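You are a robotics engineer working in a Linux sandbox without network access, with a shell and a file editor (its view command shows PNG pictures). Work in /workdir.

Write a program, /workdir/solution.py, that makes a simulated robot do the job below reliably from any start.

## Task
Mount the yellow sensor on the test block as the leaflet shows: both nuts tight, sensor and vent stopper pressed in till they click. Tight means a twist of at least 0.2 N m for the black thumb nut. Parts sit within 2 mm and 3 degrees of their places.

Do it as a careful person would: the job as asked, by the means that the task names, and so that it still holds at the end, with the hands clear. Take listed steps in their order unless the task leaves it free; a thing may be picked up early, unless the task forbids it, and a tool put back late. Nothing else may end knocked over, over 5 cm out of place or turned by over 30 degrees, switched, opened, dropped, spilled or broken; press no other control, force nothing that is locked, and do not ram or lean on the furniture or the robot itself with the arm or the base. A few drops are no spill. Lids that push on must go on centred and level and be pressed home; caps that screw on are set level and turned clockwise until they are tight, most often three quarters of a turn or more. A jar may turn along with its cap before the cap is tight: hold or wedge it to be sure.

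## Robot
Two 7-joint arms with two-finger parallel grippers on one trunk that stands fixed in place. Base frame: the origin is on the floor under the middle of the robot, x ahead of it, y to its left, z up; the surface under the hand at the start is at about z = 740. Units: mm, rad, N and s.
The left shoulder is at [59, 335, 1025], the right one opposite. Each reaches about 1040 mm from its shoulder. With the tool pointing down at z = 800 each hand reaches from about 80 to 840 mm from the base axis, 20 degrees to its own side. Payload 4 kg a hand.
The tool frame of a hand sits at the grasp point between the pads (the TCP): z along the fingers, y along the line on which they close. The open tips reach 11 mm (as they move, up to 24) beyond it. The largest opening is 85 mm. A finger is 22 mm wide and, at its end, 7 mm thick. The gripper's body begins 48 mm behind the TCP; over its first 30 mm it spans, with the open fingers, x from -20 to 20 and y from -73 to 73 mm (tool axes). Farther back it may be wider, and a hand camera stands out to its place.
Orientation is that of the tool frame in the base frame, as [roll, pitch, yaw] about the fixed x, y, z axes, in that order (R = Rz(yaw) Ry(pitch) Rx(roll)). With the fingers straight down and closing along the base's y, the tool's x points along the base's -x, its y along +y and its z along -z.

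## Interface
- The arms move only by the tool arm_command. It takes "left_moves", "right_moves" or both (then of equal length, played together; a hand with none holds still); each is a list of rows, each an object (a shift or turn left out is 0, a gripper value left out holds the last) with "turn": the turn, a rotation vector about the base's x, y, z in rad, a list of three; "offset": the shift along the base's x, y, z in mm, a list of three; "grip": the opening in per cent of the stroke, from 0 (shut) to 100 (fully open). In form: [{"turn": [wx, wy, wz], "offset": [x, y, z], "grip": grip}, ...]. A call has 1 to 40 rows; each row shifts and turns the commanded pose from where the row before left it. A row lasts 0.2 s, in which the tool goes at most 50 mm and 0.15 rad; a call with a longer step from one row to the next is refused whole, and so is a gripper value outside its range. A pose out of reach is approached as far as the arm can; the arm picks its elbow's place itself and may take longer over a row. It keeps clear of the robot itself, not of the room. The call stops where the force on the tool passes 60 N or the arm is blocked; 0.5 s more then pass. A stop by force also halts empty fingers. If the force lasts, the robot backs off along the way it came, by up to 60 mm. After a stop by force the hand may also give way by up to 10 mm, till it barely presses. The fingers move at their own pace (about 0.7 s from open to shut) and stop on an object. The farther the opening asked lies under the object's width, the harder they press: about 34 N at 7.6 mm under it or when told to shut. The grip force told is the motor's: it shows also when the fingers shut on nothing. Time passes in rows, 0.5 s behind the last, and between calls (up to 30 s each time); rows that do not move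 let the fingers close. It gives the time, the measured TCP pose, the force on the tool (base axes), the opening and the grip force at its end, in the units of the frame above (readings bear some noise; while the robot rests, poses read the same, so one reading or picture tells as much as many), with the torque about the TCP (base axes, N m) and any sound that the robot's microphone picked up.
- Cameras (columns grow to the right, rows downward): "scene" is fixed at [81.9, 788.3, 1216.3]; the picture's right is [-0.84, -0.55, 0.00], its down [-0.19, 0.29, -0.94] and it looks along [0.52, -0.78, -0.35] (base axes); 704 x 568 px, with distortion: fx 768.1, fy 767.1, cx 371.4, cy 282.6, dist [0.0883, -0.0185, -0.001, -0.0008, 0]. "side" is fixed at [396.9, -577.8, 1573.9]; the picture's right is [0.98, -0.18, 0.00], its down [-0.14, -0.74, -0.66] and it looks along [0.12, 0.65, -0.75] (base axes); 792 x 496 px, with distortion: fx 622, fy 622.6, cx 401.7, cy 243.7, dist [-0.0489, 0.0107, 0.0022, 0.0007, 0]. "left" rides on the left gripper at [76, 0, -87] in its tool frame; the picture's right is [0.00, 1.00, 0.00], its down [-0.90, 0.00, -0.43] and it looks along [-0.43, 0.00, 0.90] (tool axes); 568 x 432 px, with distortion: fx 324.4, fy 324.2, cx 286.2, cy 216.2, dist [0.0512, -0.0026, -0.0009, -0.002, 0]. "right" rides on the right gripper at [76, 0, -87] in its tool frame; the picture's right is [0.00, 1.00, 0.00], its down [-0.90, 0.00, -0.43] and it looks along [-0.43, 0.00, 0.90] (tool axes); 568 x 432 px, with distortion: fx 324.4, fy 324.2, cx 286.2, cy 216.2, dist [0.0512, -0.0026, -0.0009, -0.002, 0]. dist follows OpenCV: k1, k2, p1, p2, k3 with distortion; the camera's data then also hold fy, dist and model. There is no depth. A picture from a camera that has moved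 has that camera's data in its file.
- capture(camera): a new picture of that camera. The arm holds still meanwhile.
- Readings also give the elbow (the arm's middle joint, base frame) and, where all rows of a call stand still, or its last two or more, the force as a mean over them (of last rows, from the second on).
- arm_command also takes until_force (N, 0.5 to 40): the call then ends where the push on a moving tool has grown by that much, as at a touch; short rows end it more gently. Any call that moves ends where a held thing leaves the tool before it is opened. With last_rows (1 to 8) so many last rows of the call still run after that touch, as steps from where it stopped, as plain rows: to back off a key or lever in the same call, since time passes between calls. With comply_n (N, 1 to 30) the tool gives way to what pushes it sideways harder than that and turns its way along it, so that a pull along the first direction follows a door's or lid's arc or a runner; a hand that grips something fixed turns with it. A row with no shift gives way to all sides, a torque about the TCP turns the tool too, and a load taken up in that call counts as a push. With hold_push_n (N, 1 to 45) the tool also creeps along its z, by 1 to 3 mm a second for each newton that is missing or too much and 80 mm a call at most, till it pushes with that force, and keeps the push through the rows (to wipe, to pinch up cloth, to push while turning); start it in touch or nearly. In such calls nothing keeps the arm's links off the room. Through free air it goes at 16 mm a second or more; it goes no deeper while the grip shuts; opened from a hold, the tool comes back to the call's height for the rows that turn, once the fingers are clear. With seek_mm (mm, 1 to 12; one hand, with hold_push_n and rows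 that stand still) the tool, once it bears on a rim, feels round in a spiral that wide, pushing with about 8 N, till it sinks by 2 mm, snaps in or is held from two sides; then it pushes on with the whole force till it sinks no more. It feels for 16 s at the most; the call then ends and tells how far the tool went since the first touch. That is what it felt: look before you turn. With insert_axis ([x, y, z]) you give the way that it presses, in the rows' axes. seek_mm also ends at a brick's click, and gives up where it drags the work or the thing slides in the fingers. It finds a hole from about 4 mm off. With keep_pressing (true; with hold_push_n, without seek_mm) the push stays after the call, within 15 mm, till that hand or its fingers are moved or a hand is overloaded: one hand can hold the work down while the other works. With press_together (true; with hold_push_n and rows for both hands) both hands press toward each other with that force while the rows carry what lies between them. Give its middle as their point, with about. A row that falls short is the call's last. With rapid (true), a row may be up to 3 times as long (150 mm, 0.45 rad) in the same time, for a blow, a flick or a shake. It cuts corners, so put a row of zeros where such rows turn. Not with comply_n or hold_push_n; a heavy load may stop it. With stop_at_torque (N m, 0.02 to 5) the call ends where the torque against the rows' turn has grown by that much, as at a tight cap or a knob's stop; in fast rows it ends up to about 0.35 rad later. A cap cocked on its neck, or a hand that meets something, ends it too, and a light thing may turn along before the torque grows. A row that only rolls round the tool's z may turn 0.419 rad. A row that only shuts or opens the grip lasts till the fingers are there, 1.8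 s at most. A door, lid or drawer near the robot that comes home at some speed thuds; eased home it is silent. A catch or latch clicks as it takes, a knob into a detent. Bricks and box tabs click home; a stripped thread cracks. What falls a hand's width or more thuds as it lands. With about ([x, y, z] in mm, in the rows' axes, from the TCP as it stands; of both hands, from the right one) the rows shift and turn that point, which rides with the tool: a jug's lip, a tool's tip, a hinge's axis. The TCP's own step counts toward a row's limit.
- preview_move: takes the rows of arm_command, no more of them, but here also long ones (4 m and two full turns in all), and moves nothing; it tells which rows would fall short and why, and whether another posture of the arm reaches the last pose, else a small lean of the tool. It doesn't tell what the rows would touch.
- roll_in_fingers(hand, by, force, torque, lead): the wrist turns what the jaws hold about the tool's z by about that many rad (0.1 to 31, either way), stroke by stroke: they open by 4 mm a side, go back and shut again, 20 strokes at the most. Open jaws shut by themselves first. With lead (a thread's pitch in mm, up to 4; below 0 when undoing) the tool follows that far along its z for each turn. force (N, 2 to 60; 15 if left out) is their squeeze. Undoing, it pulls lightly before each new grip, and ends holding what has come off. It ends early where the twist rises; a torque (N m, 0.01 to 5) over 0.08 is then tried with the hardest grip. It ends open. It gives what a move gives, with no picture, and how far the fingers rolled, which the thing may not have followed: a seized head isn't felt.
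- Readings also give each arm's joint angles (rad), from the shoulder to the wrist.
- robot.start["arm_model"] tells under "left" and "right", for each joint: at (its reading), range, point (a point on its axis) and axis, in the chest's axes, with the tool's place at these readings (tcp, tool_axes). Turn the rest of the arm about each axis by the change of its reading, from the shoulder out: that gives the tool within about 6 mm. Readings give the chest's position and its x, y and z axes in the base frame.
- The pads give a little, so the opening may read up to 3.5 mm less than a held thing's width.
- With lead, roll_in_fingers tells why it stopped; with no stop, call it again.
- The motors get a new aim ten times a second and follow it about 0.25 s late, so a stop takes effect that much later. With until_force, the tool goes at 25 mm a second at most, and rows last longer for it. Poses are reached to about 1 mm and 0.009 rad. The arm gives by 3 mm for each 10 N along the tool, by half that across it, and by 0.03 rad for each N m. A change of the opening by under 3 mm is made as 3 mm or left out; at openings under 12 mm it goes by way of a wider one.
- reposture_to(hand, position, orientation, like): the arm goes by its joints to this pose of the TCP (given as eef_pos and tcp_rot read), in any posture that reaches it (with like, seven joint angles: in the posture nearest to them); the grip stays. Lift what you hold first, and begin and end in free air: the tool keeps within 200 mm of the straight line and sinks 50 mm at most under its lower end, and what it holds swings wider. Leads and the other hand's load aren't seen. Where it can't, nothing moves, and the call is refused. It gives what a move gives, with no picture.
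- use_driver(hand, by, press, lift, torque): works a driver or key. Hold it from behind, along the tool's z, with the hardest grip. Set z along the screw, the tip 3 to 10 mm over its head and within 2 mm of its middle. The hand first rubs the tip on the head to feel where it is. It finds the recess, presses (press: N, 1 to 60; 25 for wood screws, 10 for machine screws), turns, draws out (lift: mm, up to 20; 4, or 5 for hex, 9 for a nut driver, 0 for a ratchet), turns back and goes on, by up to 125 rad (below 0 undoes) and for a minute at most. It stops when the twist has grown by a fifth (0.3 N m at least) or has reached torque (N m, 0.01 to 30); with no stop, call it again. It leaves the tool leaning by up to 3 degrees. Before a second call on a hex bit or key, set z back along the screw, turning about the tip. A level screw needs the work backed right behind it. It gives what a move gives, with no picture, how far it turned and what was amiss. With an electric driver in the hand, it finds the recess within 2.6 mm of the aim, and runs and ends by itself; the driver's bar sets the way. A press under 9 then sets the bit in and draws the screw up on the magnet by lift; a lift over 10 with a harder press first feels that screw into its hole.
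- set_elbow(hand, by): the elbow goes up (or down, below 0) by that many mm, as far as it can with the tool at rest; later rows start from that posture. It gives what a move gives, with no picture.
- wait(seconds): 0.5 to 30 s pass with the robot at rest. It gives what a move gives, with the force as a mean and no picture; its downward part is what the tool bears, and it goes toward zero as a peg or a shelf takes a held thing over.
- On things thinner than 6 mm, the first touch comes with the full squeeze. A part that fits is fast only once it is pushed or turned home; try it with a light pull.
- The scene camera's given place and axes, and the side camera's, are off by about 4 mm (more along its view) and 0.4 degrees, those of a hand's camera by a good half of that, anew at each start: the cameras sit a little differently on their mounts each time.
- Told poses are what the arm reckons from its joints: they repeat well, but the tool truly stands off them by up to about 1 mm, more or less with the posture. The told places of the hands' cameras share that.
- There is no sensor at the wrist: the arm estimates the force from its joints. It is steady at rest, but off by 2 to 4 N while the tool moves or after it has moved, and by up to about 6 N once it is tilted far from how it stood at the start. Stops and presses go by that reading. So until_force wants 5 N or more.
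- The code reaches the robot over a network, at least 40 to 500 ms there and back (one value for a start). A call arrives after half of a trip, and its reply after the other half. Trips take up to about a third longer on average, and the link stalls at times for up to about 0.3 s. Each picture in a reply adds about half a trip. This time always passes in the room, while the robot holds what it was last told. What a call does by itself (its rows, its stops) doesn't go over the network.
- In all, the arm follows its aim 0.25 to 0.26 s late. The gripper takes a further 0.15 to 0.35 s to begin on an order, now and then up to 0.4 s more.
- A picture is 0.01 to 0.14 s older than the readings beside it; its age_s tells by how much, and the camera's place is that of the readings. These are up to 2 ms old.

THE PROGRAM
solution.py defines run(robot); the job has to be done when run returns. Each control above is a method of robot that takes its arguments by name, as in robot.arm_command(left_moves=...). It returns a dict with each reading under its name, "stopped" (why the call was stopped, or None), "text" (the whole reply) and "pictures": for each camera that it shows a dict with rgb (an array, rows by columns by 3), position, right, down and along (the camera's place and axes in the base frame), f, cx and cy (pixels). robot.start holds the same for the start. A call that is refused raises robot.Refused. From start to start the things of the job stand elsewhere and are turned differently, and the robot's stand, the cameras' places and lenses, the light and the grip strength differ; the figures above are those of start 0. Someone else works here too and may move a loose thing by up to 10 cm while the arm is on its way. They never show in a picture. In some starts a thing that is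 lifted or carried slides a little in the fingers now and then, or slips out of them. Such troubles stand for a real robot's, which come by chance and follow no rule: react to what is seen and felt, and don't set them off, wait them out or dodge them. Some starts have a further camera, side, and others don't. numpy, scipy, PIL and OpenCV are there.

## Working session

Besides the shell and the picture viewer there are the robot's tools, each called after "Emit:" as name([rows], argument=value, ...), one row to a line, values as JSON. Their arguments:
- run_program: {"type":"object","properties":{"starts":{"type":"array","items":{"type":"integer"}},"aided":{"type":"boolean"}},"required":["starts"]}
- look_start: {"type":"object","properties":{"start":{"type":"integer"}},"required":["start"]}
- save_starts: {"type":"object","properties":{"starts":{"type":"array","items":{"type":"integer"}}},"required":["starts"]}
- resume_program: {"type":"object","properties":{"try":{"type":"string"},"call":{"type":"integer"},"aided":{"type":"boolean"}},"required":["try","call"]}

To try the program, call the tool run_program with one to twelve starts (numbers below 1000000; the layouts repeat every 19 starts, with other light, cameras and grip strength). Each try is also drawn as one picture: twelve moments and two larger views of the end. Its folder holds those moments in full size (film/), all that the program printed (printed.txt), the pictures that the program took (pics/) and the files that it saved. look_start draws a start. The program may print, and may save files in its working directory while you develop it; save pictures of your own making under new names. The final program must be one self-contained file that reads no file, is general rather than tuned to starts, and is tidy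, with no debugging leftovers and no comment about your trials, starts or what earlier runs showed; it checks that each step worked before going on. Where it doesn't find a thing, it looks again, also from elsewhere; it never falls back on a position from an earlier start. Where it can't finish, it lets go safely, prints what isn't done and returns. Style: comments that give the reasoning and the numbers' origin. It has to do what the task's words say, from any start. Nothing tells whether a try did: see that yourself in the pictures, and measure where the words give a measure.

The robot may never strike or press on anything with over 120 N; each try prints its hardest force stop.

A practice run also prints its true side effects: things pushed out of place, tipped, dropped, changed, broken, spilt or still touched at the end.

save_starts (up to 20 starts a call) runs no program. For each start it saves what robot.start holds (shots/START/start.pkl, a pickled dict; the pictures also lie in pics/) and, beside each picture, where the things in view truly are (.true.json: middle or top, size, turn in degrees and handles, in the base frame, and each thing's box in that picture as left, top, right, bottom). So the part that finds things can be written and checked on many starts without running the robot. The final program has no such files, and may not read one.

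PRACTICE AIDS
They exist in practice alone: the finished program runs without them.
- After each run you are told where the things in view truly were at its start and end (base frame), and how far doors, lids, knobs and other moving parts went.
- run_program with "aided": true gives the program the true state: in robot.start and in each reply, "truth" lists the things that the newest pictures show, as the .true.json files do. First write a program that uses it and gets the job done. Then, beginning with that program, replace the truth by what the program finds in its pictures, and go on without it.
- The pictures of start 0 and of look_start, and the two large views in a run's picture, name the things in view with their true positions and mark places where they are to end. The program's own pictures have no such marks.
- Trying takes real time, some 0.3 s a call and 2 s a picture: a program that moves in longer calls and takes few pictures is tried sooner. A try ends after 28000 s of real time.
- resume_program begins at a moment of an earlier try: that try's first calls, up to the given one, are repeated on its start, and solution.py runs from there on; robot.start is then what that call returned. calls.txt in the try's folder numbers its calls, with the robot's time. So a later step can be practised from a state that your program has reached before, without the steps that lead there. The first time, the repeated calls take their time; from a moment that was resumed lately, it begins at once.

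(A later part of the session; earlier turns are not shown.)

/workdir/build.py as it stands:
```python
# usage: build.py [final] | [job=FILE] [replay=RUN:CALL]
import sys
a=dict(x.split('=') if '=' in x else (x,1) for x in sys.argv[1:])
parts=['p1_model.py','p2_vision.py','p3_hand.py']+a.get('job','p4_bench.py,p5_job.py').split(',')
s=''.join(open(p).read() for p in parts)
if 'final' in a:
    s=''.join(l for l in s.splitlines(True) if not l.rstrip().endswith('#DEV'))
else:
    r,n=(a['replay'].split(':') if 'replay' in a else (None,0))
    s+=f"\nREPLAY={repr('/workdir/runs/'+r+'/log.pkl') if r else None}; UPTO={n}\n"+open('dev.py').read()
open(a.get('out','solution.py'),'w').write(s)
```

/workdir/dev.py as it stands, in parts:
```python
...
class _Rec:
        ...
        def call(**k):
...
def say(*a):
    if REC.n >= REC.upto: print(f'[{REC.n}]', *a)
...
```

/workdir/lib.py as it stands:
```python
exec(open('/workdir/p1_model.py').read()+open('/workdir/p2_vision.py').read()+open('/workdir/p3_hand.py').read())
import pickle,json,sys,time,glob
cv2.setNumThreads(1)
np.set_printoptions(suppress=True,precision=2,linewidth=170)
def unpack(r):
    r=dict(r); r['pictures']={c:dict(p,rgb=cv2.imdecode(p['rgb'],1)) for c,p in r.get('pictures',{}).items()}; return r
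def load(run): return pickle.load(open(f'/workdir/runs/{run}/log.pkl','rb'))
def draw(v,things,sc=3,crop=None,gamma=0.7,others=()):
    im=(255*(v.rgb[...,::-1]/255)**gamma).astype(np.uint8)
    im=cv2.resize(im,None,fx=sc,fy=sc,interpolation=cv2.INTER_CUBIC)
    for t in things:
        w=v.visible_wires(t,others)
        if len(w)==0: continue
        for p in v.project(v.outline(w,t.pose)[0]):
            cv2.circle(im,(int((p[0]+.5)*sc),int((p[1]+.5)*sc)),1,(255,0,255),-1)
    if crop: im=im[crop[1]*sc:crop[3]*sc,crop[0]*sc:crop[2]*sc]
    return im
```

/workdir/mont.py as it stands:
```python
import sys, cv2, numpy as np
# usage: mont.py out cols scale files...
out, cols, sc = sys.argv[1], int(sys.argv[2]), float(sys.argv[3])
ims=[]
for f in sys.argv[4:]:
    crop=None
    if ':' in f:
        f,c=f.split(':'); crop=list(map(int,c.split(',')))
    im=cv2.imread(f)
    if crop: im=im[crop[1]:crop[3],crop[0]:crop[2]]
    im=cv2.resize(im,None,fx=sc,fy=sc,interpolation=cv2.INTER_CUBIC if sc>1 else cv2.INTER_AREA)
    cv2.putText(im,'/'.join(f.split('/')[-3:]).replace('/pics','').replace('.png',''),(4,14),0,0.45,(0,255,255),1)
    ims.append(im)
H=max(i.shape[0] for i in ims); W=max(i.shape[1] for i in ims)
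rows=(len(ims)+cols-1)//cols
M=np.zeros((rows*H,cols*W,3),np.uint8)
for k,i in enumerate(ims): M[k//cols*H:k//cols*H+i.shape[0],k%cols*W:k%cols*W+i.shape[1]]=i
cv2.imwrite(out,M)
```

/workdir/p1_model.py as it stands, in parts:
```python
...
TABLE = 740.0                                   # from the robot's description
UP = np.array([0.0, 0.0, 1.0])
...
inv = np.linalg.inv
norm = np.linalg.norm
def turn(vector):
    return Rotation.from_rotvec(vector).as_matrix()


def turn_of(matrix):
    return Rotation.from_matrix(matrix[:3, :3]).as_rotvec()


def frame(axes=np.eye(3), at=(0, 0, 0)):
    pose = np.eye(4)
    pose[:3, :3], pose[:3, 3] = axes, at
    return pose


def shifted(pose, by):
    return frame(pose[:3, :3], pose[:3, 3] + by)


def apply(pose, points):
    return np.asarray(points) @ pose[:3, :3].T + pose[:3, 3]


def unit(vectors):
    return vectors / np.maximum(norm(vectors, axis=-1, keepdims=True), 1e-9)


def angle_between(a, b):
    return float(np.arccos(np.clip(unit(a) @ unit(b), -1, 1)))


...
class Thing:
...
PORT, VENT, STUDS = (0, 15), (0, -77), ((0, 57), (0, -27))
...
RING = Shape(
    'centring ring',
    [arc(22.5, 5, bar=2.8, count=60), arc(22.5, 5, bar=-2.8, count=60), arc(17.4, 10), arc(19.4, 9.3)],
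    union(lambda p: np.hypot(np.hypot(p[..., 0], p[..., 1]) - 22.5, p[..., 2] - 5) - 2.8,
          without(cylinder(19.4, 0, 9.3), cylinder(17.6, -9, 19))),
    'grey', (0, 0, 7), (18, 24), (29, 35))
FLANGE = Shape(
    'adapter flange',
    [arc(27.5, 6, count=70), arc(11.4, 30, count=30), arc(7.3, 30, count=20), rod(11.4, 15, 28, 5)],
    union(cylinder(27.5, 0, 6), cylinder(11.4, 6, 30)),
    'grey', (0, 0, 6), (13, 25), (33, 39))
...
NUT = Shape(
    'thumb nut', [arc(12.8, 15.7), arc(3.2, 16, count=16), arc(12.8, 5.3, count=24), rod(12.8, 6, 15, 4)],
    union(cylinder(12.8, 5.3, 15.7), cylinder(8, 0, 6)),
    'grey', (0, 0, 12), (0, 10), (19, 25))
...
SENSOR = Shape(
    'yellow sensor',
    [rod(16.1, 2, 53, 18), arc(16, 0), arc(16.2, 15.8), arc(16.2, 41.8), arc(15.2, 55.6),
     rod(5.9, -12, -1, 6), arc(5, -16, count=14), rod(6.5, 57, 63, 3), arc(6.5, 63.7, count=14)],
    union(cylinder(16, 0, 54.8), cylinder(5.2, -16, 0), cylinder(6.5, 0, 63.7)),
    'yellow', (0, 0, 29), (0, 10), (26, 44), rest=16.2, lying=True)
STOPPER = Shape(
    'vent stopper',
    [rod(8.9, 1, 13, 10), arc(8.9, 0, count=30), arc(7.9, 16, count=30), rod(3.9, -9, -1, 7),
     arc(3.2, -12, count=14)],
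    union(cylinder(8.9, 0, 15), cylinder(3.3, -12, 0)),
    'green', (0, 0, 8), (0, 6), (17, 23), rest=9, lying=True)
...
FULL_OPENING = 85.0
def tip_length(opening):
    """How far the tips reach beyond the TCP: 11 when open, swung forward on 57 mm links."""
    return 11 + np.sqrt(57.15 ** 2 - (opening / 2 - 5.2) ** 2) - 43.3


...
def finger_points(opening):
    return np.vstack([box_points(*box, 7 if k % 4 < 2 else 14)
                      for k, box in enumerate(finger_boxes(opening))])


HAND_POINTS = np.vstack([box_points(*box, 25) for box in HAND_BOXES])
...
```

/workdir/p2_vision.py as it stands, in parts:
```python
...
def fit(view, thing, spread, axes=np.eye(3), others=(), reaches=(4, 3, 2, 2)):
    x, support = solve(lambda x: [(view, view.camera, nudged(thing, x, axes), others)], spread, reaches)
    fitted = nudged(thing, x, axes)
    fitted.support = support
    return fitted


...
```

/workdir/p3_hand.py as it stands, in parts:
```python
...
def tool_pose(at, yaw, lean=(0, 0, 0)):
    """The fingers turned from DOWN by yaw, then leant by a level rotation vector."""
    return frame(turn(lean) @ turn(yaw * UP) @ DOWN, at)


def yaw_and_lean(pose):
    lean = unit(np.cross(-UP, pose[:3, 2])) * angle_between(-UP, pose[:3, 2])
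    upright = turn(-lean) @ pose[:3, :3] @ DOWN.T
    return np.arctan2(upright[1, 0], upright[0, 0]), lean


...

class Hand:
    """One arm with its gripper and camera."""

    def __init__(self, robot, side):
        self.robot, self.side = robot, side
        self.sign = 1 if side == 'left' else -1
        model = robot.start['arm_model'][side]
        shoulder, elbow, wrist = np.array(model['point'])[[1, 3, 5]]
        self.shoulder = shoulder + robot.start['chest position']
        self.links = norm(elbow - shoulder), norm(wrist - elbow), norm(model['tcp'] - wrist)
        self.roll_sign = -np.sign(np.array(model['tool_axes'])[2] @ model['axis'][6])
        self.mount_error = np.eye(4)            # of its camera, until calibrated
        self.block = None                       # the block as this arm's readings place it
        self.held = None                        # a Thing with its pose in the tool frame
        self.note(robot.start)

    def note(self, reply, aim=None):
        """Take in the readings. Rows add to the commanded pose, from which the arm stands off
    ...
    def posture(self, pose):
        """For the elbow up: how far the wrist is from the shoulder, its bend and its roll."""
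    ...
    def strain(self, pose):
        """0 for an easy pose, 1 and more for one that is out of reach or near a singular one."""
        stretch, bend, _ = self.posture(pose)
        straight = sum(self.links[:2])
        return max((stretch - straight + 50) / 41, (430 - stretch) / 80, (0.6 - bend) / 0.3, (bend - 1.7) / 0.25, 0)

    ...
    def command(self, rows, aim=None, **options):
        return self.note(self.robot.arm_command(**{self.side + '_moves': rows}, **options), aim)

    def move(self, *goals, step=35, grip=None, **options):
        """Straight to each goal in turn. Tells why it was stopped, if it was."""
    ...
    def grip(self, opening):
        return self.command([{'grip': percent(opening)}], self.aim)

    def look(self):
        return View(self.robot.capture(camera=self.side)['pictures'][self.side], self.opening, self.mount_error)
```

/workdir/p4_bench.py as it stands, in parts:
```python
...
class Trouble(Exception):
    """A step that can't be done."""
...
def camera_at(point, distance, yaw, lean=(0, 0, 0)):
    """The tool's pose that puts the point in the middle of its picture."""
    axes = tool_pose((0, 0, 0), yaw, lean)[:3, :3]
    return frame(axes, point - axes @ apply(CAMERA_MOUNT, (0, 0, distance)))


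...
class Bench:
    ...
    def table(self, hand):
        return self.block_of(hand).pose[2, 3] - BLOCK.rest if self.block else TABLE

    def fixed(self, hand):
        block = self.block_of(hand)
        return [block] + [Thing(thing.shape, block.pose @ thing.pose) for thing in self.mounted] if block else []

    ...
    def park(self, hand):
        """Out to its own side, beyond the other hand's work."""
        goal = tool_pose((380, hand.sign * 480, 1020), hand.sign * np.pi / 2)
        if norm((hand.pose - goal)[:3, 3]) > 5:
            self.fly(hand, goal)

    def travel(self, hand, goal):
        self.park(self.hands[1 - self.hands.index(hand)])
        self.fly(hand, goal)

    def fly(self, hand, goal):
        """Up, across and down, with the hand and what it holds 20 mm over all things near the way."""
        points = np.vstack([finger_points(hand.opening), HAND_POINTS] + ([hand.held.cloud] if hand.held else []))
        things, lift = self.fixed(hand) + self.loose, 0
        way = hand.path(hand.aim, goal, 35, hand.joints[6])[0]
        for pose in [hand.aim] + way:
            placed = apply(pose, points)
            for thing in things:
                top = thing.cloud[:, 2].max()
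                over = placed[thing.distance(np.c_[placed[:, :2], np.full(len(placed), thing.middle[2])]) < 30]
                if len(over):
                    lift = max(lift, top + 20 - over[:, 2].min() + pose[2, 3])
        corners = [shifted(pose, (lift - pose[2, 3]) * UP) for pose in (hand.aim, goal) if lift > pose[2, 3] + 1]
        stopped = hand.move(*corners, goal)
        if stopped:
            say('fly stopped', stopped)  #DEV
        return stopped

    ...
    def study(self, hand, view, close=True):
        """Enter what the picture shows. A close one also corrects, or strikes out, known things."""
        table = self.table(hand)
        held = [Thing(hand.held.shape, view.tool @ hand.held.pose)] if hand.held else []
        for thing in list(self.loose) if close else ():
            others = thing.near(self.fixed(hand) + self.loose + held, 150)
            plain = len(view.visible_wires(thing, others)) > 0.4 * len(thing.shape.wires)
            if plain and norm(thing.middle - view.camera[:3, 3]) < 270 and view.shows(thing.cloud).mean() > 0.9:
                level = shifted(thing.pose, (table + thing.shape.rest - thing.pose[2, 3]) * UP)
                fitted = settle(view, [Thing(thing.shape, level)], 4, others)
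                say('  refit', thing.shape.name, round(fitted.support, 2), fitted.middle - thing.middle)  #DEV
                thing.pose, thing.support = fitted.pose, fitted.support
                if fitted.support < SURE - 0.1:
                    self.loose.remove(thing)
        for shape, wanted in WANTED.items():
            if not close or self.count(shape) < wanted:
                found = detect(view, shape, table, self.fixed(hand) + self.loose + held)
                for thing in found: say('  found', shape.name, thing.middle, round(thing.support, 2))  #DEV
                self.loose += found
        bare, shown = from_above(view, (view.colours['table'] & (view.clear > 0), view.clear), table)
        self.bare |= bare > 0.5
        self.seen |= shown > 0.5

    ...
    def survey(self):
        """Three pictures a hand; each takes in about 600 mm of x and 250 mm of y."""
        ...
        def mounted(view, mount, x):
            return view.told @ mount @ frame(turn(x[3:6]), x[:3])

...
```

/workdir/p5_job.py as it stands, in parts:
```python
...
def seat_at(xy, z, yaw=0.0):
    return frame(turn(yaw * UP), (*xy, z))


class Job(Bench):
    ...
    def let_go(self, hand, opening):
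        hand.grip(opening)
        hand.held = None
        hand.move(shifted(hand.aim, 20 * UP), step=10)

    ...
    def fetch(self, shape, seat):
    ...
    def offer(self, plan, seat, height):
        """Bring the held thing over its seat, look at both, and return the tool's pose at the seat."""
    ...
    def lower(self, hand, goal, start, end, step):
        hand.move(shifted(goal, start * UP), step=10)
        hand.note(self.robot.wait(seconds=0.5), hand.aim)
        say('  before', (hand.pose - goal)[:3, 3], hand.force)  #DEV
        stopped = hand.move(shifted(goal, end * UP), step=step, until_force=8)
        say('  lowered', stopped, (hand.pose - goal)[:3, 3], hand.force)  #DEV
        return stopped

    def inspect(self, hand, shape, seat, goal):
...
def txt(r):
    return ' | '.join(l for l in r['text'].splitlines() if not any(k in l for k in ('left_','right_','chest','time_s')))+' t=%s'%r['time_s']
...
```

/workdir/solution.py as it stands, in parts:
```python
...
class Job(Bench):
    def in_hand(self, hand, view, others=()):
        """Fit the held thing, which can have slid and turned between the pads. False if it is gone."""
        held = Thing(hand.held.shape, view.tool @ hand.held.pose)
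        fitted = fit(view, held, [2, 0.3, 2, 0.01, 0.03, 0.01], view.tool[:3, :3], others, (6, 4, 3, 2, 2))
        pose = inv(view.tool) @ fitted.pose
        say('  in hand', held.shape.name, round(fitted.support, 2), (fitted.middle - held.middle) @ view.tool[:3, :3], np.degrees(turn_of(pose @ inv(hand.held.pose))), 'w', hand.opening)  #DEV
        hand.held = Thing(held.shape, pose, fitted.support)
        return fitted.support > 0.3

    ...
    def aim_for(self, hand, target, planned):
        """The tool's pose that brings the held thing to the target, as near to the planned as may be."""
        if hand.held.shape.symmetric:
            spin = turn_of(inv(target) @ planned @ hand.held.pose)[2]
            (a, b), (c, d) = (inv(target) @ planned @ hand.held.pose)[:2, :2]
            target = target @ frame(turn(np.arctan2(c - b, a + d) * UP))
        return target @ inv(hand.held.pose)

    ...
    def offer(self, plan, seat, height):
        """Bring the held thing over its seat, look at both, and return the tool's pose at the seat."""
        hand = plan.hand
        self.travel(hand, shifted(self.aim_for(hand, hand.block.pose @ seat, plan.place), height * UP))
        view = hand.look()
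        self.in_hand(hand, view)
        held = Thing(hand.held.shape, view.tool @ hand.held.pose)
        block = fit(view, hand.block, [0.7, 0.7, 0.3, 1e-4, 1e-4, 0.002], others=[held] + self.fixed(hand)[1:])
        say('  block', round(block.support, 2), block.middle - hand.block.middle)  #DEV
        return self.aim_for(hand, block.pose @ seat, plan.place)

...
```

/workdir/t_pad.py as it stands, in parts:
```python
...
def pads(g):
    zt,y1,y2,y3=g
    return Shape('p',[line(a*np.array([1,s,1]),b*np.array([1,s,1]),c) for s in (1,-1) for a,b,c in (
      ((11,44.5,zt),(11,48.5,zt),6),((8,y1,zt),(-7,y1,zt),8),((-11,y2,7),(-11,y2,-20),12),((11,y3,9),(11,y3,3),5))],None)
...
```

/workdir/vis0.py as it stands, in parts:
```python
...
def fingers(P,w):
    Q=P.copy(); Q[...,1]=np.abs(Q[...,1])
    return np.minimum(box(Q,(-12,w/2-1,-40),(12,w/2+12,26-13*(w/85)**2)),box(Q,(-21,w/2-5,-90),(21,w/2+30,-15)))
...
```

Emit:
resume_program(try="009_start14", call=4, aided=true)

```text
start 14: the program ran to its end; ended at 36 s after 4 calls; force stops 0; side effects: none; picture: runs/010_start14/film.png
truly, at the start (base frame, mm): centring ring middle [453.0, 97.0, 745.0], turned 58.0 degrees; adapter flange middle [562.0, 121.0, 755.0], turned 115.0 degrees; claw clamp middle [696.0, -91.0, 749.0], turned -168.0 degrees; claw clamp middle [699.0, -272.0, 749.0], turned 121.0 degrees; black thumb nut middle [598.0, -332.0, 748.0], turned 177.0 degrees; black thumb nut middle [473.0, -156.0, 748.0], turned 112.0 degrees; yellow sensor middle [660.0, 241.0, 756.0], turned 103.0 degrees; vent stopper middle [713.0, 145.0, 749.0], turned 142.0 degrees; sensor stand middle [720.0, 40.0, 751.0], turned -90.0 degrees; red scrap tray middle [610.0, 410.0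, 754.0], turned -90.0 degrees
truly, at the end (base frame, mm): centring ring middle [453.0, 97.0, 745.0], turned 58.0 degrees; adapter flange middle [562.0, 121.0, 755.0], turned 115.0 degrees; claw clamp middle [696.0, -91.0, 749.0], turned -168.0 degrees; claw clamp middle [699.0, -272.0, 749.0], turned 121.0 degrees; black thumb nut middle [598.0, -332.0, 748.0], turned 177.0 degrees; black thumb nut middle [473.0, -156.0, 748.0], turned 112.0 degrees; yellow sensor middle [660.0, 241.0, 756.0], turned 103.0 degrees; vent stopper middle [713.0, 145.0, 749.0], turned 142.0 degrees; sensor stand middle [720.0, 40.0, 751.0], turned -90.0 degrees; red scrap tray middle [610.0, 410.0, 754.0], turned -90.0 degrees; silver end plate middle [430.0, -760.0, 755.0], turned -90.0 degrees; sensor leaflet middle [880.0, -151.0, 873.0], turned -88.0 degrees
[120] [([580.0, -69.0, 793.0], 100.0), ([580.0, -33.0, 783.0], 89.0), ([579.0, -105.0, 783.0], -90.0), ([580.0, -28.0, 801.0], 174.0), ([473.0, -156.0, 748.0], 112.0)]
[121] fingers rolled: 0.0 | strokes: 0 | stopped: the jaws are shut, and hold nothing t=33.9 the jaws are shut, and hold nothing [-201.05 -454.47  186.28] [-0.3  0.  -1.3] 0.0 1.73 [-0.03, -0.17, 0.14]
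[122] [([562.0, 121.0, 755.0], 115.0), ([696.0, -91.0, 749.0], -168.0), ([699.0, -272.0, 749.0], 121.0), ([598.0, -332.0, 748.0], 177.0), ([473.0, -156.0, 748.0], 112.0)]
[123] fingers rolled: 0.0 | strokes: 0 | stopped: the jaws are shut, and hold nothing t=36.1 the jaws are shut, and hold nothing [-201.05 -454.47  186.28] [-0.2  0.  -1.3] 0.0 1.73 [-0.03, -0.15, 0.16]
[124] [([562.0, 121.0, 755.0], 115.0), ([696.0, -91.0, 749.0], -168.0), ([699.0, -272.0, 749.0], 121.0), ([598.0, -332.0, 748.0], 177.0), ([473.0, -156.0, 748.0], 112.0)]
cpu 22 calls 124
```

Emit:
resume_program(try="009_start14", call=120, aided=true)

```text
start 14: the program ran to its end; ended at 511 s after 4 calls; force stops 0; side effects: none; picture: runs/011_start14/film.png
truly, at the start (base frame, mm): centring ring middle [453.0, 97.0, 745.0], turned 58.0 degrees; adapter flange middle [562.0, 121.0, 755.0], turned 115.0 degrees; claw clamp middle [696.0, -91.0, 749.0], turned -168.0 degrees; claw clamp middle [699.0, -272.0, 749.0], turned 121.0 degrees; black thumb nut middle [598.0, -332.0, 748.0], turned 177.0 degrees; black thumb nut middle [473.0, -156.0, 748.0], turned 112.0 degrees; yellow sensor middle [660.0, 241.0, 756.0], turned 103.0 degrees; vent stopper middle [713.0, 145.0, 749.0], turned 142.0 degrees; sensor stand middle [720.0, 40.0, 751.0], turned -90.0 degrees; red scrap tray middle [610.0, 410.0, 754.0], turned -90.0 degrees
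truly, at the end (base frame, mm): adapter flange middle [580.0, -69.0, 793.0], turned 100.0 degrees; claw clamp middle [580.0, -33.0, 783.0], turned 89.0 degrees; claw clamp middle [579.0, -105.0, 783.0], turned -90.0 degrees; black thumb nut middle [580.0, -28.0, 800.0], turned -37.0 degrees; black thumb nut middle [473.0, -156.0, 748.0], turned 112.0 degrees; yellow sensor middle [660.0, 241.0, 756.0], turned 103.0 degrees; vent stopper middle [713.0, 145.0, 749.0], turned 142.0 degrees; sensor stand middle [720.0, 40.0, 751.0], turned -90.0 degrees; sensor leaflet middle [880.0, -151.0, 873.0], turned -88.0 degrees; red scrap tray middle [610.0, 410.0, 754.0], turned -90.0 degrees; new filter element middle [600.0, 770.0, 768.0], turned -90.0 degrees
[120] [([580.0, -69.0, 793.0], 100.0), ([580.0, -33.0, 783.0], 89.0), ([579.0, -105.0, 783.0], -90.0), ([580.0, -28.0, 801.0], 174.0), ([473.0, -156.0, 748.0], 112.0)]
[121] fingers rolled: 3.368 | strokes: 4 | stopped: the twist at the wrist rose to the torque asked for t=499.1 the twist at the wrist rose to the torque asked for [-0.05 -1.27 -4.12] [-0.2  0.6 -0.5] 38.0 -0.478 [-0.04, -0.07, 0.02]
[122] [([580.0, -69.0, 793.0], 100.0), ([580.0, -33.0, 783.0], 89.0), ([579.0, -105.0, 783.0], -90.0), ([580.0, -28.0, 800.0], -34.0), ([473.0, -156.0, 748.0], 112.0)]
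[123] fingers rolled: 0.035 | strokes: 2 | stopped: the twist at the wrist rose to the torque asked for t=511.0 the twist at the wrist rose to the torque asked for [-0.15 -1.27 -4.02] [ 0.1 -0.3 -0.2] 38.0 -0.531 [0.03, 0.01, 0.06]
[124] [([580.0, -69.0, 793.0], 100.0), ([580.0, -33.0, 783.0], 89.0), ([579.0, -105.0, 783.0], -90.0), ([580.0, -28.0, 800.0], -37.0), ([473.0, -156.0, 748.0], 112.0)]
cpu 27 calls 124
```

```bash
cd /workdir
cat >> p5_job.py <<'E'
    job.let_go(hand,38); job.mounted.append(Thing(NUT,seat_at(STUDS[0],18)))
    for shape,seat,entry in ((SENSOR,seat_at(PORT,34),16),(STOPPER,seat_at(VENT,0),12)):
        plan=job.fetch(shape,seat); hand=plan.hand
        goal=job.offer(plan,seat,entry+12)
        job.lower(hand,goal,entry+3,-1,1)
        hand.look(); say([(t['centre'],t['tilt']) for t in robot.last.get('truth',[]) if t['name']==shape.name])
        r=hand.command([{}]*5,hold_push_n=10,seek_mm=3,insert_axis=[0,0,-1])
        say(txt(r),(hand.pose-goal)[:3,3],hand.force)
        hand.look(); say([(t['centre'],t['tilt']) for t in robot.last.get('truth',[]) if t['name']==shape.name])
        r=hand.command([{}]*10,hold_push_n=25,insert_axis=[0,0,-1])
        say(txt(r),(hand.pose-goal)[:3,3],hand.force)
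        hand.look(); say([(t['centre'],t['tilt']) for t in robot.last.get('truth',[]) if t['name']==shape.name])
        job.let_go(hand,plan.hold.opening+6)
        job.inspect(hand,shape,seat,goal);say([(t['centre'],t['tilt']) for t in robot.last.get('truth',[]) if t['name']==shape.name])
E
python3 build.py replay=011_start14:124
```

```text
(no output)
```

Emit:
resume_program(try="011_start14", call=124, aided=true)

```text
start 14: the program crashed; ended at 573 s after 20 calls; force stops 0; side effects: none; picture: runs/012_start14/film.png
truly, at the start (base frame, mm): centring ring middle [453.0, 97.0, 745.0], turned 58.0 degrees; adapter flange middle [562.0, 121.0, 755.0], turned 115.0 degrees; claw clamp middle [696.0, -91.0, 749.0], turned -168.0 degrees; claw clamp middle [699.0, -272.0, 749.0], turned 121.0 degrees; black thumb nut middle [598.0, -332.0, 748.0], turned 177.0 degrees; black thumb nut middle [473.0, -156.0, 748.0], turned 112.0 degrees; yellow sensor middle [660.0, 241.0, 756.0], turned 103.0 degrees; vent stopper middle [713.0, 145.0, 749.0], turned 142.0 degrees; sensor stand middle [720.0, 40.0, 751.0], turned -90.0 degrees; red scrap tray middle [610.0, 410.0, 754.0], turned -90.0 degrees
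truly, at the end (base frame, mm): adapter flange middle [580.0, -69.0, 793.0], turned 100.0 degrees; claw clamp middle [580.0, -33.0, 783.0], turned 89.0 degrees; claw clamp middle [579.0, -105.0, 783.0], turned -90.0 degrees; black thumb nut middle [580.0, -28.0, 800.0], turned -37.0 degrees; black thumb nut middle [473.0, -156.0, 748.0], turned 112.0 degrees; yellow sensor middle [550.0, 240.0, 756.0], turned -90.0 degrees; vent stopper middle [713.0, 145.0, 749.0], turned 142.0 degrees; red scrap tray middle [610.0, 410.0, 754.0], turned -90.0 degrees; sensor stand middle [720.0, 40.0, 751.0], turned -90.0 degrees; new filter element middle [600.0, 770.0, 768.0], turned -90.0 degrees
[124] [([580.0, -69.0, 793.0], 100.0), ([580.0, -33.0, 783.0], 89.0), ([579.0, -105.0, 783.0], -90.0), ([580.0, -28.0, 800.0], -37.0), ([473.0, -156.0, 748.0], 112.0)]
[126] yellow sensor left 2.44 [658.46 247.18 756.8 ] stage [500.  240.  756.2] [606.22   0.95   1.2 ]
[130]   refit yellow sensor 0.76 [ 0.1  -0.25 -0.  ]
[130] yellow sensor left 2.21 [658.56 246.93 756.8 ] stage [530.  240.  756.2] [606.34   0.95   1.2 ]
[132]   down None [ 0.09  0.32 -0.42] [ 0.  -0.2 -0.4] 40.3
[133]   gripped 31.6 32 [ 0.7 -0.9  0.6]
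[135] fly stopped stopped in row 6 (left hand): the held thing left the tool; the commanded pose is now the measured one
[136]   in hand yellow sensor 0.13 [-0.42 -0.12  1.12] [ 0.   -0.37 -0.06] w 20.3
[138]   put down stopped in row 4 (left hand): the force on the tool changed by as much as was asked; the commanded pose now lies on the row's line, as far along as the tool got [ 4.16  1.02 19.97] [0.7 0.4 1.2]
[140] yellow sensor right 0.69 [530.  240.  756.2] stage None [652.62   0.87   1.7 ]
[144]   refit yellow sensor 0.39 [-1.11  1.38  1.29]
cpu 27 calls 144
Traceback (most recent call last):
  File "solution.py", line 1142, in run
    _run(REC)
    ~~~~^^^^^
  File "solution.py", line 1089, in run
    plan=job.fetch(shape,seat); hand=plan.hand
  File "solution.py", line 998, in fetch
    thing = max([thing for thing in self.loose if thing.shape is shape], key=lambda thing: thing.support)
ValueError: max() iterable argument is empty
```

```bash
cd /workdir; head -20 runs/012_start14/printed.txt | cut -c1-260; ls runs/012_start14/pics | grep png | tr '\n' ' '
```

```text
[124] [([580.0, -69.0, 793.0], 100.0), ([580.0, -33.0, 783.0], 89.0), ([579.0, -105.0, 783.0], -90.0), ([580.0, -28.0, 800.0], -37.0), ([473.0, -156.0, 748.0], 112.0)]
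[126] yellow sensor left 2.44 [658.46 247.18 756.8 ] stage [500.  240.  756.2] [606.22   0.95   1.2 ]
[130]   refit yellow sensor 0.76 [ 0.1  -0.25 -0.  ]
[130] yellow sensor left 2.21 [658.56 246.93 756.8 ] stage [530.  240.  756.2] [606.34   0.95   1.2 ]
[132]   down None [ 0.09  0.32 -0.42] [ 0.  -0.2 -0.4] 40.3
[133]   gripped 31.6 32 [ 0.7 -0.9  0.6]
[135] fly stopped stopped in row 6 (left hand): the held thing left the tool; the commanded pose is now the measured one
[136]   in hand yellow sensor 0.13 [-0.42 -0.12  1.12] [ 0.   -0.37 -0.06] w 20.3
[138]   put down stopped in row 4 (left hand): the force on the tool changed by as much as was asked; the commanded pose now lies on the row's line, as far along as the tool got [ 4.16  1.02 19.97] [0.7 0.4 1.2]
[140] yellow sensor right 0.69 [530.  240.  756.2] stage None [652.62   0.87   1.7 ]
[144]   refit yellow sensor 0.39 [-1.11  1.38  1.29]
cpu 27 calls 144
Traceback (most recent call last):
  File "solution.py", line 1142, in run
    _run(REC)
    ~~~~^^^^^
157_right.png 164_left.png 170_left.png 179_right.png 
```

```bash
cd /workdir; P=runs/012_start14/pics; python3 mont.py v/a.png 3 0.7 $P/164_left.png $P/170_left.png $P/179_right.png; python3 - <<'E'
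exec(open('/workdir/lib.py').read())
L=load('012_start14')
for k in (133,134,135,136):
    n,a,r=L[k]; print(k,n,len(a.get('left_moves',[])),r.get('left_eef_pos'),r.get('left_width'),r.get('time_s'),[l for l in r['text'].splitlines() if 'sound' in l or 'thud' in l],[(t['centre'],t['yaw'],t['tilt']) for t in r.get('truth',[]) if 'yellow' in t['name']])
E
```

```text
133 arm_command 1 [658.4, 249.0, 768.3] 31.6 553.4 [] [([660.0, 242.0, 756.0], 150.0, 91)]
134 arm_command 3 [658.6, 249.2, 776.5] 31.6 554.6 [] [([660.0, 242.0, 764.0], 147.0, 91)]
135 arm_command 10 [593.3, 243.8, 792.8] 20.3 556.4 [] [([601.0, 236.0, 756.0], -129.0, 90)]
136 capture 0 None None None [] [([601.0, 236.0, 756.0], -129.0, 90)]
```

View /workdir/v/a.png

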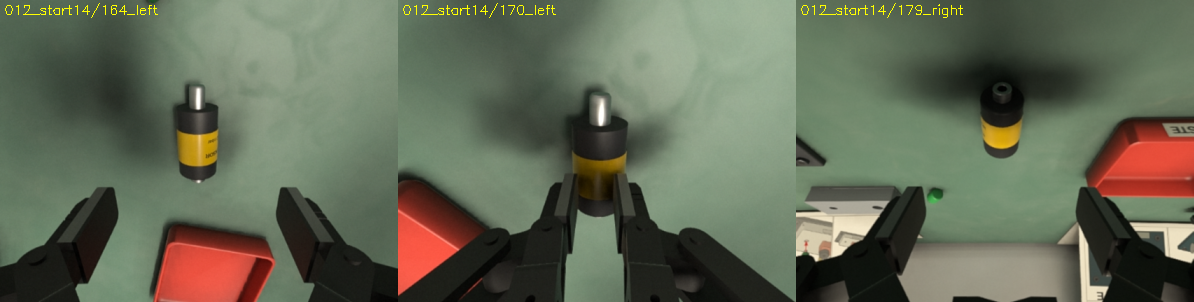

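```bash
cd /workdir; python3 - <<'E'
s=open('p3_hand.py').read()
s=s.replace('''class Hand:
''','''class Dropped(Exception):
    """The held thing has slipped out of the fingers."""


class Hand:
''')
s=s.replace('''        return self.note(self.robot.arm_command(**{self.side + '_moves': rows}, **options), aim)
''','''        reply = self.note(self.robot.arm_command(**{self.side + '_moves': rows}, **options), aim)
        if self.held and ('left the tool' in (reply['stopped'] or '') or self.opening < self.held_width - 4):
            raise Dropped
        return reply
''')
s=s.replace('''        self.held = None                        # a Thing with its pose in the tool frame
''','''        self.held = None                        # a Thing with its pose in the tool frame
        self.held_width = 0
''')
open('p3_hand.py','w').write(s)
E
cat > p5_job.py <<'E'


# ---------------------------------------------------------------------------- the job

def seat_at(xy, z, yaw=0.0):
    return frame(turn(yaw * UP), (*xy, z))


class Job(Bench):

    # ------------------------------------------------------------------------ fetching

    def viewpoint(self, hand, point, near):
        """A pose in reach, turned much like `near`, from which the camera looks down on the point."""
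        yaw, lean = yaw_and_lean(near)
        outward = np.cross(unit((point - hand.shoulder) * (1, 1, 0)), UP)
        poses = [camera_at(point, 180, yaw, tilt) for tilt in [lean] + [k * 0.13 * outward for k in range(6)]]
        return min(poses, key=lambda pose: 5 * max(hand.strain(pose) - 0.8, 0) + angle_between(pose[:3, 2], -UP))

    def search(self, shape):
        raise Trouble(f'no {shape.name} was found')

    def fetch(self, shape, seat):
        """Take a thing of that shape with a hold that suits the seat; return the plan for it."""
        looked = None
        for _ in range(14):
            if not any(thing.shape is shape for thing in self.loose):
                self.search(shape)
            thing = max([thing for thing in self.loose if thing.shape is shape], key=lambda thing: thing.support)
            plan = self.plan(thing, seat)
            if not plan:
                raise Trouble(f'the {shape.name} lies where no hand can take it')
            hand = plan.hand
            say(shape.name, hand.side, round(plan.cost, 2), thing.middle, 'stage', plan.stage and plan.stage.middle, np.array(hand.posture(plan.pick)))  #DEV
            if not looked or looked[0] is not hand or norm(looked[1] - thing.middle) > 30:
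                self.travel(hand, self.viewpoint(hand, thing.middle, plan.pick), FULL_OPENING)
                looked = hand, thing.middle
                self.study(hand, hand.look())
                continue
            looked = None
            if self.pick(plan, thing):
                if not plan.stage:
                    return plan
                self.put_down(plan)
        raise Trouble(f'the {shape.name} could not be picked up')

    def pick(self, plan, thing):
        hand, hold = plan.hand, plan.hold
        self.travel(hand, shifted(plan.pick, 32 * UP), hold.opening)
        stopped = hand.move(plan.pick, step=4, until_force=10)
        if not stopped:
            hand.grip(hold.width - 9)
            say('  gripped', hand.opening, hold.width, (hand.pose - plan.pick)[:3, 3], hand.force)  #DEV
            if abs(hand.opening - hold.width + 1) < 3.5:
                self.loose.remove(thing)
                hand.held, hand.held_width = Thing(thing.shape, hold.pose), hand.opening
                hand.move(shifted(plan.pick, 8 * UP), step=4)
                return True
            hand.grip(hold.opening)
        say('  PICK FAILED', stopped)  #DEV
        hand.move(shifted(hand.aim, 40 * UP))
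        return False

    def in_hand(self, hand, view):
        """Fit the held thing, which can have slid and turned between the pads."""
        held = Thing(hand.held.shape, view.tool @ hand.held.pose)
        fitted = fit(view, held, [2, 0.3, 2, 0.01, 0.04, 0.01], view.tool[:3, :3], (), (6, 4, 3, 2, 2))
        free = fitted
        if norm(turn_of(fitted.pose @ inv(held.pose))) < 0.04:
            fitted = fit(view, Thing(held.shape, shifted(held.pose, fitted.middle - held.middle)),
                         [1, 0.2, 1, 0.002, 0.003, 0.003], view.tool[:3, :3], (), (3, 2, 2))
        pose = inv(view.tool) @ fitted.pose
        say('  in hand', round(fitted.support, 2), (fitted.middle - held.middle) @ view.tool[:3, :3], 'free', round(free.support, 2), np.degrees(turn_of(inv(view.tool) @ free.pose @ inv(hand.held.pose))), 'w', hand.opening)  #DEV
        hand.held = Thing(held.shape, pose, fitted.support)

    def aim_for(self, hand, target, planned):
        """The tool's pose that brings the held thing to the target, as near to the planned as may be."""
        if hand.held.shape.symmetric:
            (a, b), (c, d) = (inv(target) @ planned @ hand.held.pose)[:2, :2]
            target = target @ frame(turn(np.arctan2(c - b, a + d) * UP))
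        return target @ inv(hand.held.pose)

    def let_go(self, hand, opening):
        hand.held = None
        hand.grip(opening)
        hand.move(shifted(hand.aim, 20 * UP), step=10)

    def put_down(self, plan):
        hand = plan.hand
        self.travel(hand, shifted(plan.place, 25 * UP))
        self.in_hand(hand, hand.look())
        goal = self.aim_for(hand, shifted(plan.stage.pose, (self.table(hand) - TABLE) * UP), plan.place)
        hand.move(shifted(goal, 8 * UP))
        stopped = hand.move(shifted(goal, -0.5 * UP), step=2, until_force=8)
        say('  put down', bool(stopped), (hand.pose - goal)[:3, 3], hand.force)  #DEV
        self.let_go(hand, plan.hold.opening)
        self.loose.append(plan.stage)

    def recover(self):
        """After a thing has slipped out: back off, and look where it was lost."""
        hand = next(hand for hand in self.hands if hand.held)
        point = np.r_[apply(hand.pose, hand.held.middle)[:2], TABLE]
        say('DROPPED', hand.held.shape.name, apply(hand.pose, hand.held.middle), [(t['centre'], t['tilt']) for t in REC.last.get('truth', []) if hand.held.shape.name in t['name']])  #DEV
        hand.held = None
        hand.move(shifted(hand.pose, 50 * UP), grip=FULL_OPENING)
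        self.travel(hand, shifted(self.viewpoint(hand, point, hand.pose), 50 * UP))
        self.study(hand, hand.look())

    # ------------------------------------------------------------------------ seating

    def offer(self, plan, seat, height):
        """Bring the held thing over its seat, look at both, and return the tool's pose at the seat."""
        hand = plan.hand
        self.travel(hand, shifted(self.aim_for(hand, hand.block.pose @ seat, plan.place), height * UP))
        view = hand.look()
        self.in_hand(hand, view)
        held = Thing(hand.held.shape, view.tool @ hand.held.pose)
        block = fit(view, hand.block, [0.7, 0.7, 0.3, 1e-4, 1e-4, 0.002], others=[held] + self.fixed(hand)[1:])
        say('  block', round(block.support, 2), block.middle - hand.block.middle)  #DEV
        return self.aim_for(hand, block.pose @ seat, plan.place)

    def lower(self, hand, goal, start, end, step):
        hand.move(shifted(goal, start * UP), step=10)
        stopped = hand.move(shifted(goal, end * UP), step=step, until_force=8)
        say('  lowered', bool(stopped), (hand.pose - goal)[:3, 3], hand.force)  #DEV
        return stopped

    def inspect(self, hand, shape, seat, goal):
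        self.travel(hand, self.viewpoint(hand, apply(hand.block.pose @ seat, shape.middle), goal), FULL_OPENING)
        view = hand.look()
        guess = Thing(shape, hand.block.pose @ seat)
        thing = fit(view, guess, [2, 2, 2, .05, .05, .1], others=self.fixed(hand), reaches=(6, 4, 3, 2, 2))
        block = fit(view, hand.block, [0.7, 0.7, 0.3, 1e-4, 1e-4, 0.002], others=[thing] + self.fixed(hand)[1:])
        pose = inv(block.pose) @ thing.pose
        say('  seated', round(thing.support, 2), (pose - seat)[:3, 3], np.degrees(turn_of(pose @ inv(seat))), tru(shape))  #DEV
        self.mounted.append(Thing(shape, seat))

    def simple(self, shape, seat, entry, test=None):
        for _ in range(4):
            try:
                plan = self.fetch(shape, seat)
                goal = self.offer(plan, seat, entry + 12)
                self.lower(plan.hand, goal, entry + 3, -2, 1 if test else 2)
                if test: test(plan.hand, goal, shape)
                self.let_go(plan.hand, plan.hold.opening)
                return self.inspect(plan.hand, shape, seat, goal)
            except Dropped:
                self.recover()

def tru(shape): return [(t['centre'],t['tilt']) for t in REC.last.get('truth',[]) if shape.name in t['name']]
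def txt(r):
    return ' | '.join(l for l in r['text'].splitlines() if not any(k in l for k in ('left_','right_','chest','time_s','joints allow'))).replace('the commanded pose is now the measured one','')
def run(robot):
    job = Job(robot)
    job.survey()
    for hand in job.hands:
        for op in (58,25):
            p=tool_pose(apply(hand.block.pose,(0,hand.sign*80 if hand.sign>0 else -55,tip_length(op))),np.pi/2*hand.sign)
            job.travel(hand,shifted(p,45*UP),op); hand.move(shifted(p,3*UP))
            hand.command([{}]*15,hold_push_n=10); say('touch',hand.side,op,hand.opening,(hand.pose-p)[2,3],hand.force)
            hand.move(shifted(p,45*UP))
    job.simple(RING, seat_at(PORT, -3), 3)
    job.simple(FLANGE, seat_at(PORT, 4), 3)
    def test(hand,goal,shape):
        hand.look(); say(tru(shape))
        r=hand.command([{}]*5,hold_push_n=10,seek_mm=3,insert_axis=[0,0,-1])
        say(txt(r),(hand.pose-goal)[:3,3],hand.force,tru(shape))
        r=hand.command([{}]*10,hold_push_n=25,insert_axis=[0,0,-1])
        say(txt(r),(hand.pose-goal)[:3,3],hand.force,tru(shape))
        hand.look()
    job.simple(SENSOR,seat_at(PORT,34),16,test)
    job.simple(STOPPER,seat_at(VENT,0),12,test)
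E
python3 - <<'E'
s=open('/workdir/p4_bench.py').read()
s=s.replace("def travel(self, hand, goal):","def travel(self, hand, goal, opening=None):").replace("        self.fly(hand, goal)\n\n    def fly(self, hand, goal):","        self.fly(hand, goal, opening)\n\n    def fly(self, hand, goal, opening=None):")
s=s.replace("hand.move(*corners, goal)","hand.move(*corners, goal, grip=opening)")
s=s.replace("        points = np.vstack([finger_points(hand.opening), HAND_POINTS] + ([hand.held.cloud] if hand.held else []))","        points = np.vstack([finger_points(hand.opening), finger_points(opening or hand.opening), HAND_POINTS]\n                           + ([hand.held.cloud] if hand.held else []))")
s=s.replace("say('  refit', thing.shape.name, round(fitted.support, 2), fitted.middle - thing.middle)","if fitted.support < 0.6 or norm(fitted.middle - thing.middle) > 2.5: say('  refit', thing.shape.name, round(fitted.support, 2), fitted.middle - thing.middle)")
s=s.replace("for thing in found: say('  found'","for thing in found * close: say('  found'")
open('/workdir/p4_bench.py','w').write(s)
E
python3 build.py
```

```text
(no output)
```

Emit:
run_program(starts=[15], aided=true)

```text
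start 15: the program ran to its end; ended at 308 s after 124 calls; force stops 0; side effects: none; picture: runs/013_start15/film.png
truly, at the start (base frame, mm): centring ring middle [647.0, 285.0, 745.0], turned -179.0 degrees; adapter flange middle [444.0, 201.0, 755.0], turned -32.0 degrees; claw clamp middle [665.0, -251.0, 749.0], turned -63.0 degrees; claw clamp middle [538.0, -171.0, 749.0], turned 142.0 degrees; black thumb nut middle [484.0, 26.0, 748.0], turned -23.0 degrees; black thumb nut middle [675.0, -62.0, 748.0], turned 67.0 degrees; yellow sensor middle [507.0, 373.0, 756.0], turned -66.0 degrees; vent stopper middle [447.0, 95.0, 749.0], turned -153.0 degrees
truly, at the end (base frame, mm): centring ring middle [581.0, 80.0, 776.0], turned 165.0 degrees; adapter flange middle [581.0, 80.0, 793.0], turned -43.0 degrees; claw clamp middle [665.0, -251.0, 749.0], turned -63.0 degrees; claw clamp middle [538.0, -171.0, 749.0], turned 142.0 degrees; black thumb nut middle [484.0, 26.0, 748.0], turned -23.0 degrees; black thumb nut middle [675.0, -62.0, 748.0], turned 67.0 degrees; yellow sensor middle [581.0, 80.0, 832.0], turned 85.0 degrees; vent stopper middle [580.0, -12.0, 777.0], turned -136.0 degrees; sensor stand middle [720.0, 190.0, 751.0], turned -90.0 degrees; silver end plate middle [430.0, -610.0, 755.0], turned -90.0 degrees; sensor leaflet middle [900.0, 131.0, 873.0], turned -85.0 degrees; black middle plate middle [430.0, -730.0, 745.0], turned -90.0 degrees; thin stator middle [530.0, -730.0, 749.0], turned -90.0 degrees; thick stator middle [630.0, -730.0, 753.0], turned -90.0 degrees
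.78   0.54]
[60] centring ring left 0.73 [599.13 343.69 748.29] stage None [544.88   0.78   0.28]
[63]   gripped 50.4 50.6 [-0.23  0.31 -0.49] [ 0.4 -0.9  0. ]
[66]   in hand 0.53 [0.53 0.02 0.  ] free 0.55 [ 0.18  1.52 -0.  ] w 50.4
[66]   block 0.87 [0.07 0.37 0.07]
[68]   lowered False [ 0.73 -0.21  0.34] [-1.6  1.4  5.9]
[72]   seated 0.78 [ 0.09  0.76 -1.03] [-0.38 -0.14  0.01] [([580.0, 80.0, 776.0], 0)]
[72] adapter flange right 0.16 [443.64 201.71 747.32] stage None [661.71   1.14   2.19]
[75]   refit vent stopper 0.47 [-1.26  2.91 -0.62]
[75] adapter flange right 0.01 [444.49 201.56 746.7 ] stage None [662.04   1.14   1.93]
[78]   gripped 22.9 22.8 [-0.69 -0.76  0.78] [-0.3 -0.4 -0.2]
[81]   in hand 0.66 [-0.69 -0.04  0.6 ] free 0.67 [-0.04  0.37  0.  ] w 22.9
[81]   block 0.93 [-0.28  0.09 -0.01]
[83]   lowered False [-0.63  0.03  0.22] [ 0.2 -1.1  2.4]
[87]   seated 0.73 [-0.4   1.37  0.04] [-0.12  0.05  0.03] [([580.0, 81.0, 793.0], 0)]
[87] yellow sensor left 0.72 [509.01 369.15 757.5 ] stage None [531.52   1.06   0.62]
[90] yellow sensor left 0.57 [508.46 369.3  757.5 ] stage None [530.13   1.06   0.62]
[93]   gripped 32.0 32 [ 0.66 -0.12 -0.34] [-0.4 -0.8 -0.4]
[96]   in hand 0.66 [ 0.06 -0.    0.95] free 0.75 [ 0.01 -0.99  0.02] w 31.7
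[96]   block 0.71 [-0.09  0.21 -0.16]
[98]   lowered False [ 0.13 -0.49  1.01] [0.2 2.1 5.2]
[99] [([579.0, 80.0, 833.0], 0)]
[100] the left tool went since the first touch: [1.4, -0.9, -0.5] [ 1.63 -1.29  0.61] [0.5 3.8 8.2] [([581.0, 79.0, 833.0], 2)]
[101] heard: snap [ 1.63 -0.59 -0.79] [-0.7  5.9 24. ] [([581.0, 79.0, 832.0], 1)]
[106]   seated 0.84 [ 1.26 -0.3   0.24] [-0.15  0.22 -0.01] [([581.0, 80.0, 832.0], 0)]
[106] vent stopper left 2.14 [439.68  96.17 749.7 ] stage None [394.28   0.57   0.67]
[108]   refit vent stopper 0.59 [ 1.68 -2.66  0.61]
[108] vent stopper left 1.97 [441.36  93.51 750.31] stage None [398.3    0.58   0.69]
[111]   gripped 17.3 17.8 [-0.74 -0.15  0.06] [-0.1  1.2  0.9]
[114]   in hand 0.9 [ 1.22 -0.06 -0.71] free 0.9 [0.07 0.14 0.12] w 17.3
[114]   block 0.81 [ 0.26  0.08 -0.19]
[116]   lowered False [-0.46 -1.44  2.5 ] [-1.4 -1.   4.3]
[117] [([580.0, -12.0, 777.0], 2)]
[118] the left tool went since the first touch: [0.4, 0.1, -0.7] [ 0.14 -1.24  1.7 ] [-1.4 -4.3  7. ] [([580.0, -12.0, 777.0], 2)]
[119]  [ 0.24 -1.64  0.8 ] [-8.2 -1.1 24.8] [([580.0, -12.0, 776.0], 2)]
[124]   seated 0.83 [-0.02  0.17  0.95] [ 0.03 -1.33 -0.01] [([580.0, -12.0, 777.0], 0)]
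cpu 31 calls 124
```

```bash
cd /workdir; head -32 runs/013_start15/printed.txt | cut -c1-260; ls runs/013_start15/pics | grep png | tail -12| tr '\n' ' '
```

```text
[22] right calibrated 0.8360199307749391 [-0.26  0.09 -0.03] [ 0.93  1.93 -0.46] block [580.27  65.46 774.7 ]
[31] left calibrated 0.8398627667185222 [-0.22 -0.28  0.06] [-2.63  1.85  0.12] block [579.55  65.73 775.31]
[34] touch left 58 58.9 -1.5344370704151515 [-1.6  2.2 10.1]
[38] touch left 25 25.6 -1.357813952757624 [-3.3  3.  10.9]
[43] touch right 58 58.9 -1.2173652048907115 [-0.7 -2.3 10.2]
[47] touch right 25 25.6 -1.2407465996432165 [-4.  -3.7 10.4]
[48] centring ring left 0.88 [646.61 285.64 748.31] stage None [594.09   0.91   1.75]
[51] centring ring left 0.73 [647.04 285.53 748.3 ] stage None [594.53   0.91   1.23]
[54]   gripped 41.9 50.6 [ 0.66  0.37 -0.4 ] [0.2 0.7 0.6]
[55]   PICK FAILED None
[56] centring ring left 0.73 [647.04 285.53 748.3 ] stage None [594.53   0.91   0.97]
[58]   refit centring ring 0.03 [-2.15 -3.96  0.02]
[58]   found centring ring [599.36 343.51 748.31] 0.69
[58] centring ring left 0.74 [599.36 343.51 748.31] stage None [545.14   0.78   0.54]
[60] centring ring left 0.73 [599.13 343.69 748.29] stage None [544.88   0.78   0.28]
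[63]   gripped 50.4 50.6 [-0.23  0.31 -0.49] [ 0.4 -0.9  0. ]
[66]   in hand 0.53 [0.53 0.02 0.  ] free 0.55 [ 0.18  1.52 -0.  ] w 50.4
[66]   block 0.87 [0.07 0.37 0.07]
[68]   lowered False [ 0.73 -0.21  0.34] [-1.6  1.4  5.9]
[72]   seated 0.78 [ 0.09  0.76 -1.03] [-0.38 -0.14  0.01] [([580.0, 80.0, 776.0], 0)]
[72] adapter flange right 0.16 [443.64 201.71 747.32] stage None [661.71   1.14   2.19]
[75]   refit vent stopper 0.47 [-1.26  2.91 -0.62]
[75] adapter flange right 0.01 [444.49 201.56 746.7 ] stage None [662.04   1.14   1.93]
[78]   gripped 22.9 22.8 [-0.69 -0.76  0.78] [-0.3 -0.4 -0.2]
[81]   in hand 0.66 [-0.69 -0.04  0.6 ] free 0.67 [-0.04  0.37  0.  ] w 22.9
[81]   block 0.93 [-0.28  0.09 -0.01]
[83]   lowered False [-0.63  0.03  0.22] [ 0.2 -1.1  2.4]
[87]   seated 0.73 [-0.4   1.37  0.04] [-0.12  0.05  0.03] [([580.0, 81.0, 793.0], 0)]
[87] yellow sensor left 0.72 [509.01 369.15 757.5 ] stage None [531.52   1.06   0.62]
[90] yellow sensor left 0.57 [508.46 369.3  757.5 ] stage None [530.13   1.06   0.62]
[93]   gripped 32.0 32 [ 0.66 -0.12 -0.34] [-0.4 -0.8 -0.4]
[96]   in hand 0.66 [ 0.06 -0.    0.95] free 0.75 [ 0.01 -0.99  0.02] w 31.7
102_right.png 108_right.png 112_left.png 119_left.png 122_left.png 126_left.png 130_left.png 133_left.png 140_left.png 143_left.png 147_left.png 151_left.png 
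```

```bash
cd /workdir
cat >> p5_job.py <<'E'
    hand=job.hands[1]
    p=tool_pose(apply(hand.block.pose,(*VENT,16+tip_length(0))),-np.pi/2)
    job.travel(hand,shifted(p,25*UP),0); hand.move(shifted(p,4*UP))
    for f in (5,10,15,20,25,30,35):
        r=hand.command([{}]*8,hold_push_n=f); say(f,txt(r),(hand.pose-p)[:3,3],hand.force,tru(STOPPER),list(r)[-4:],r.get('heard'))
    hand.move(shifted(p,25*UP))
    job.inspect(hand,STOPPER,seat_at(VENT,0),p)
E
python3 build.py replay=013_start15:124
```

```text
(no output)
```

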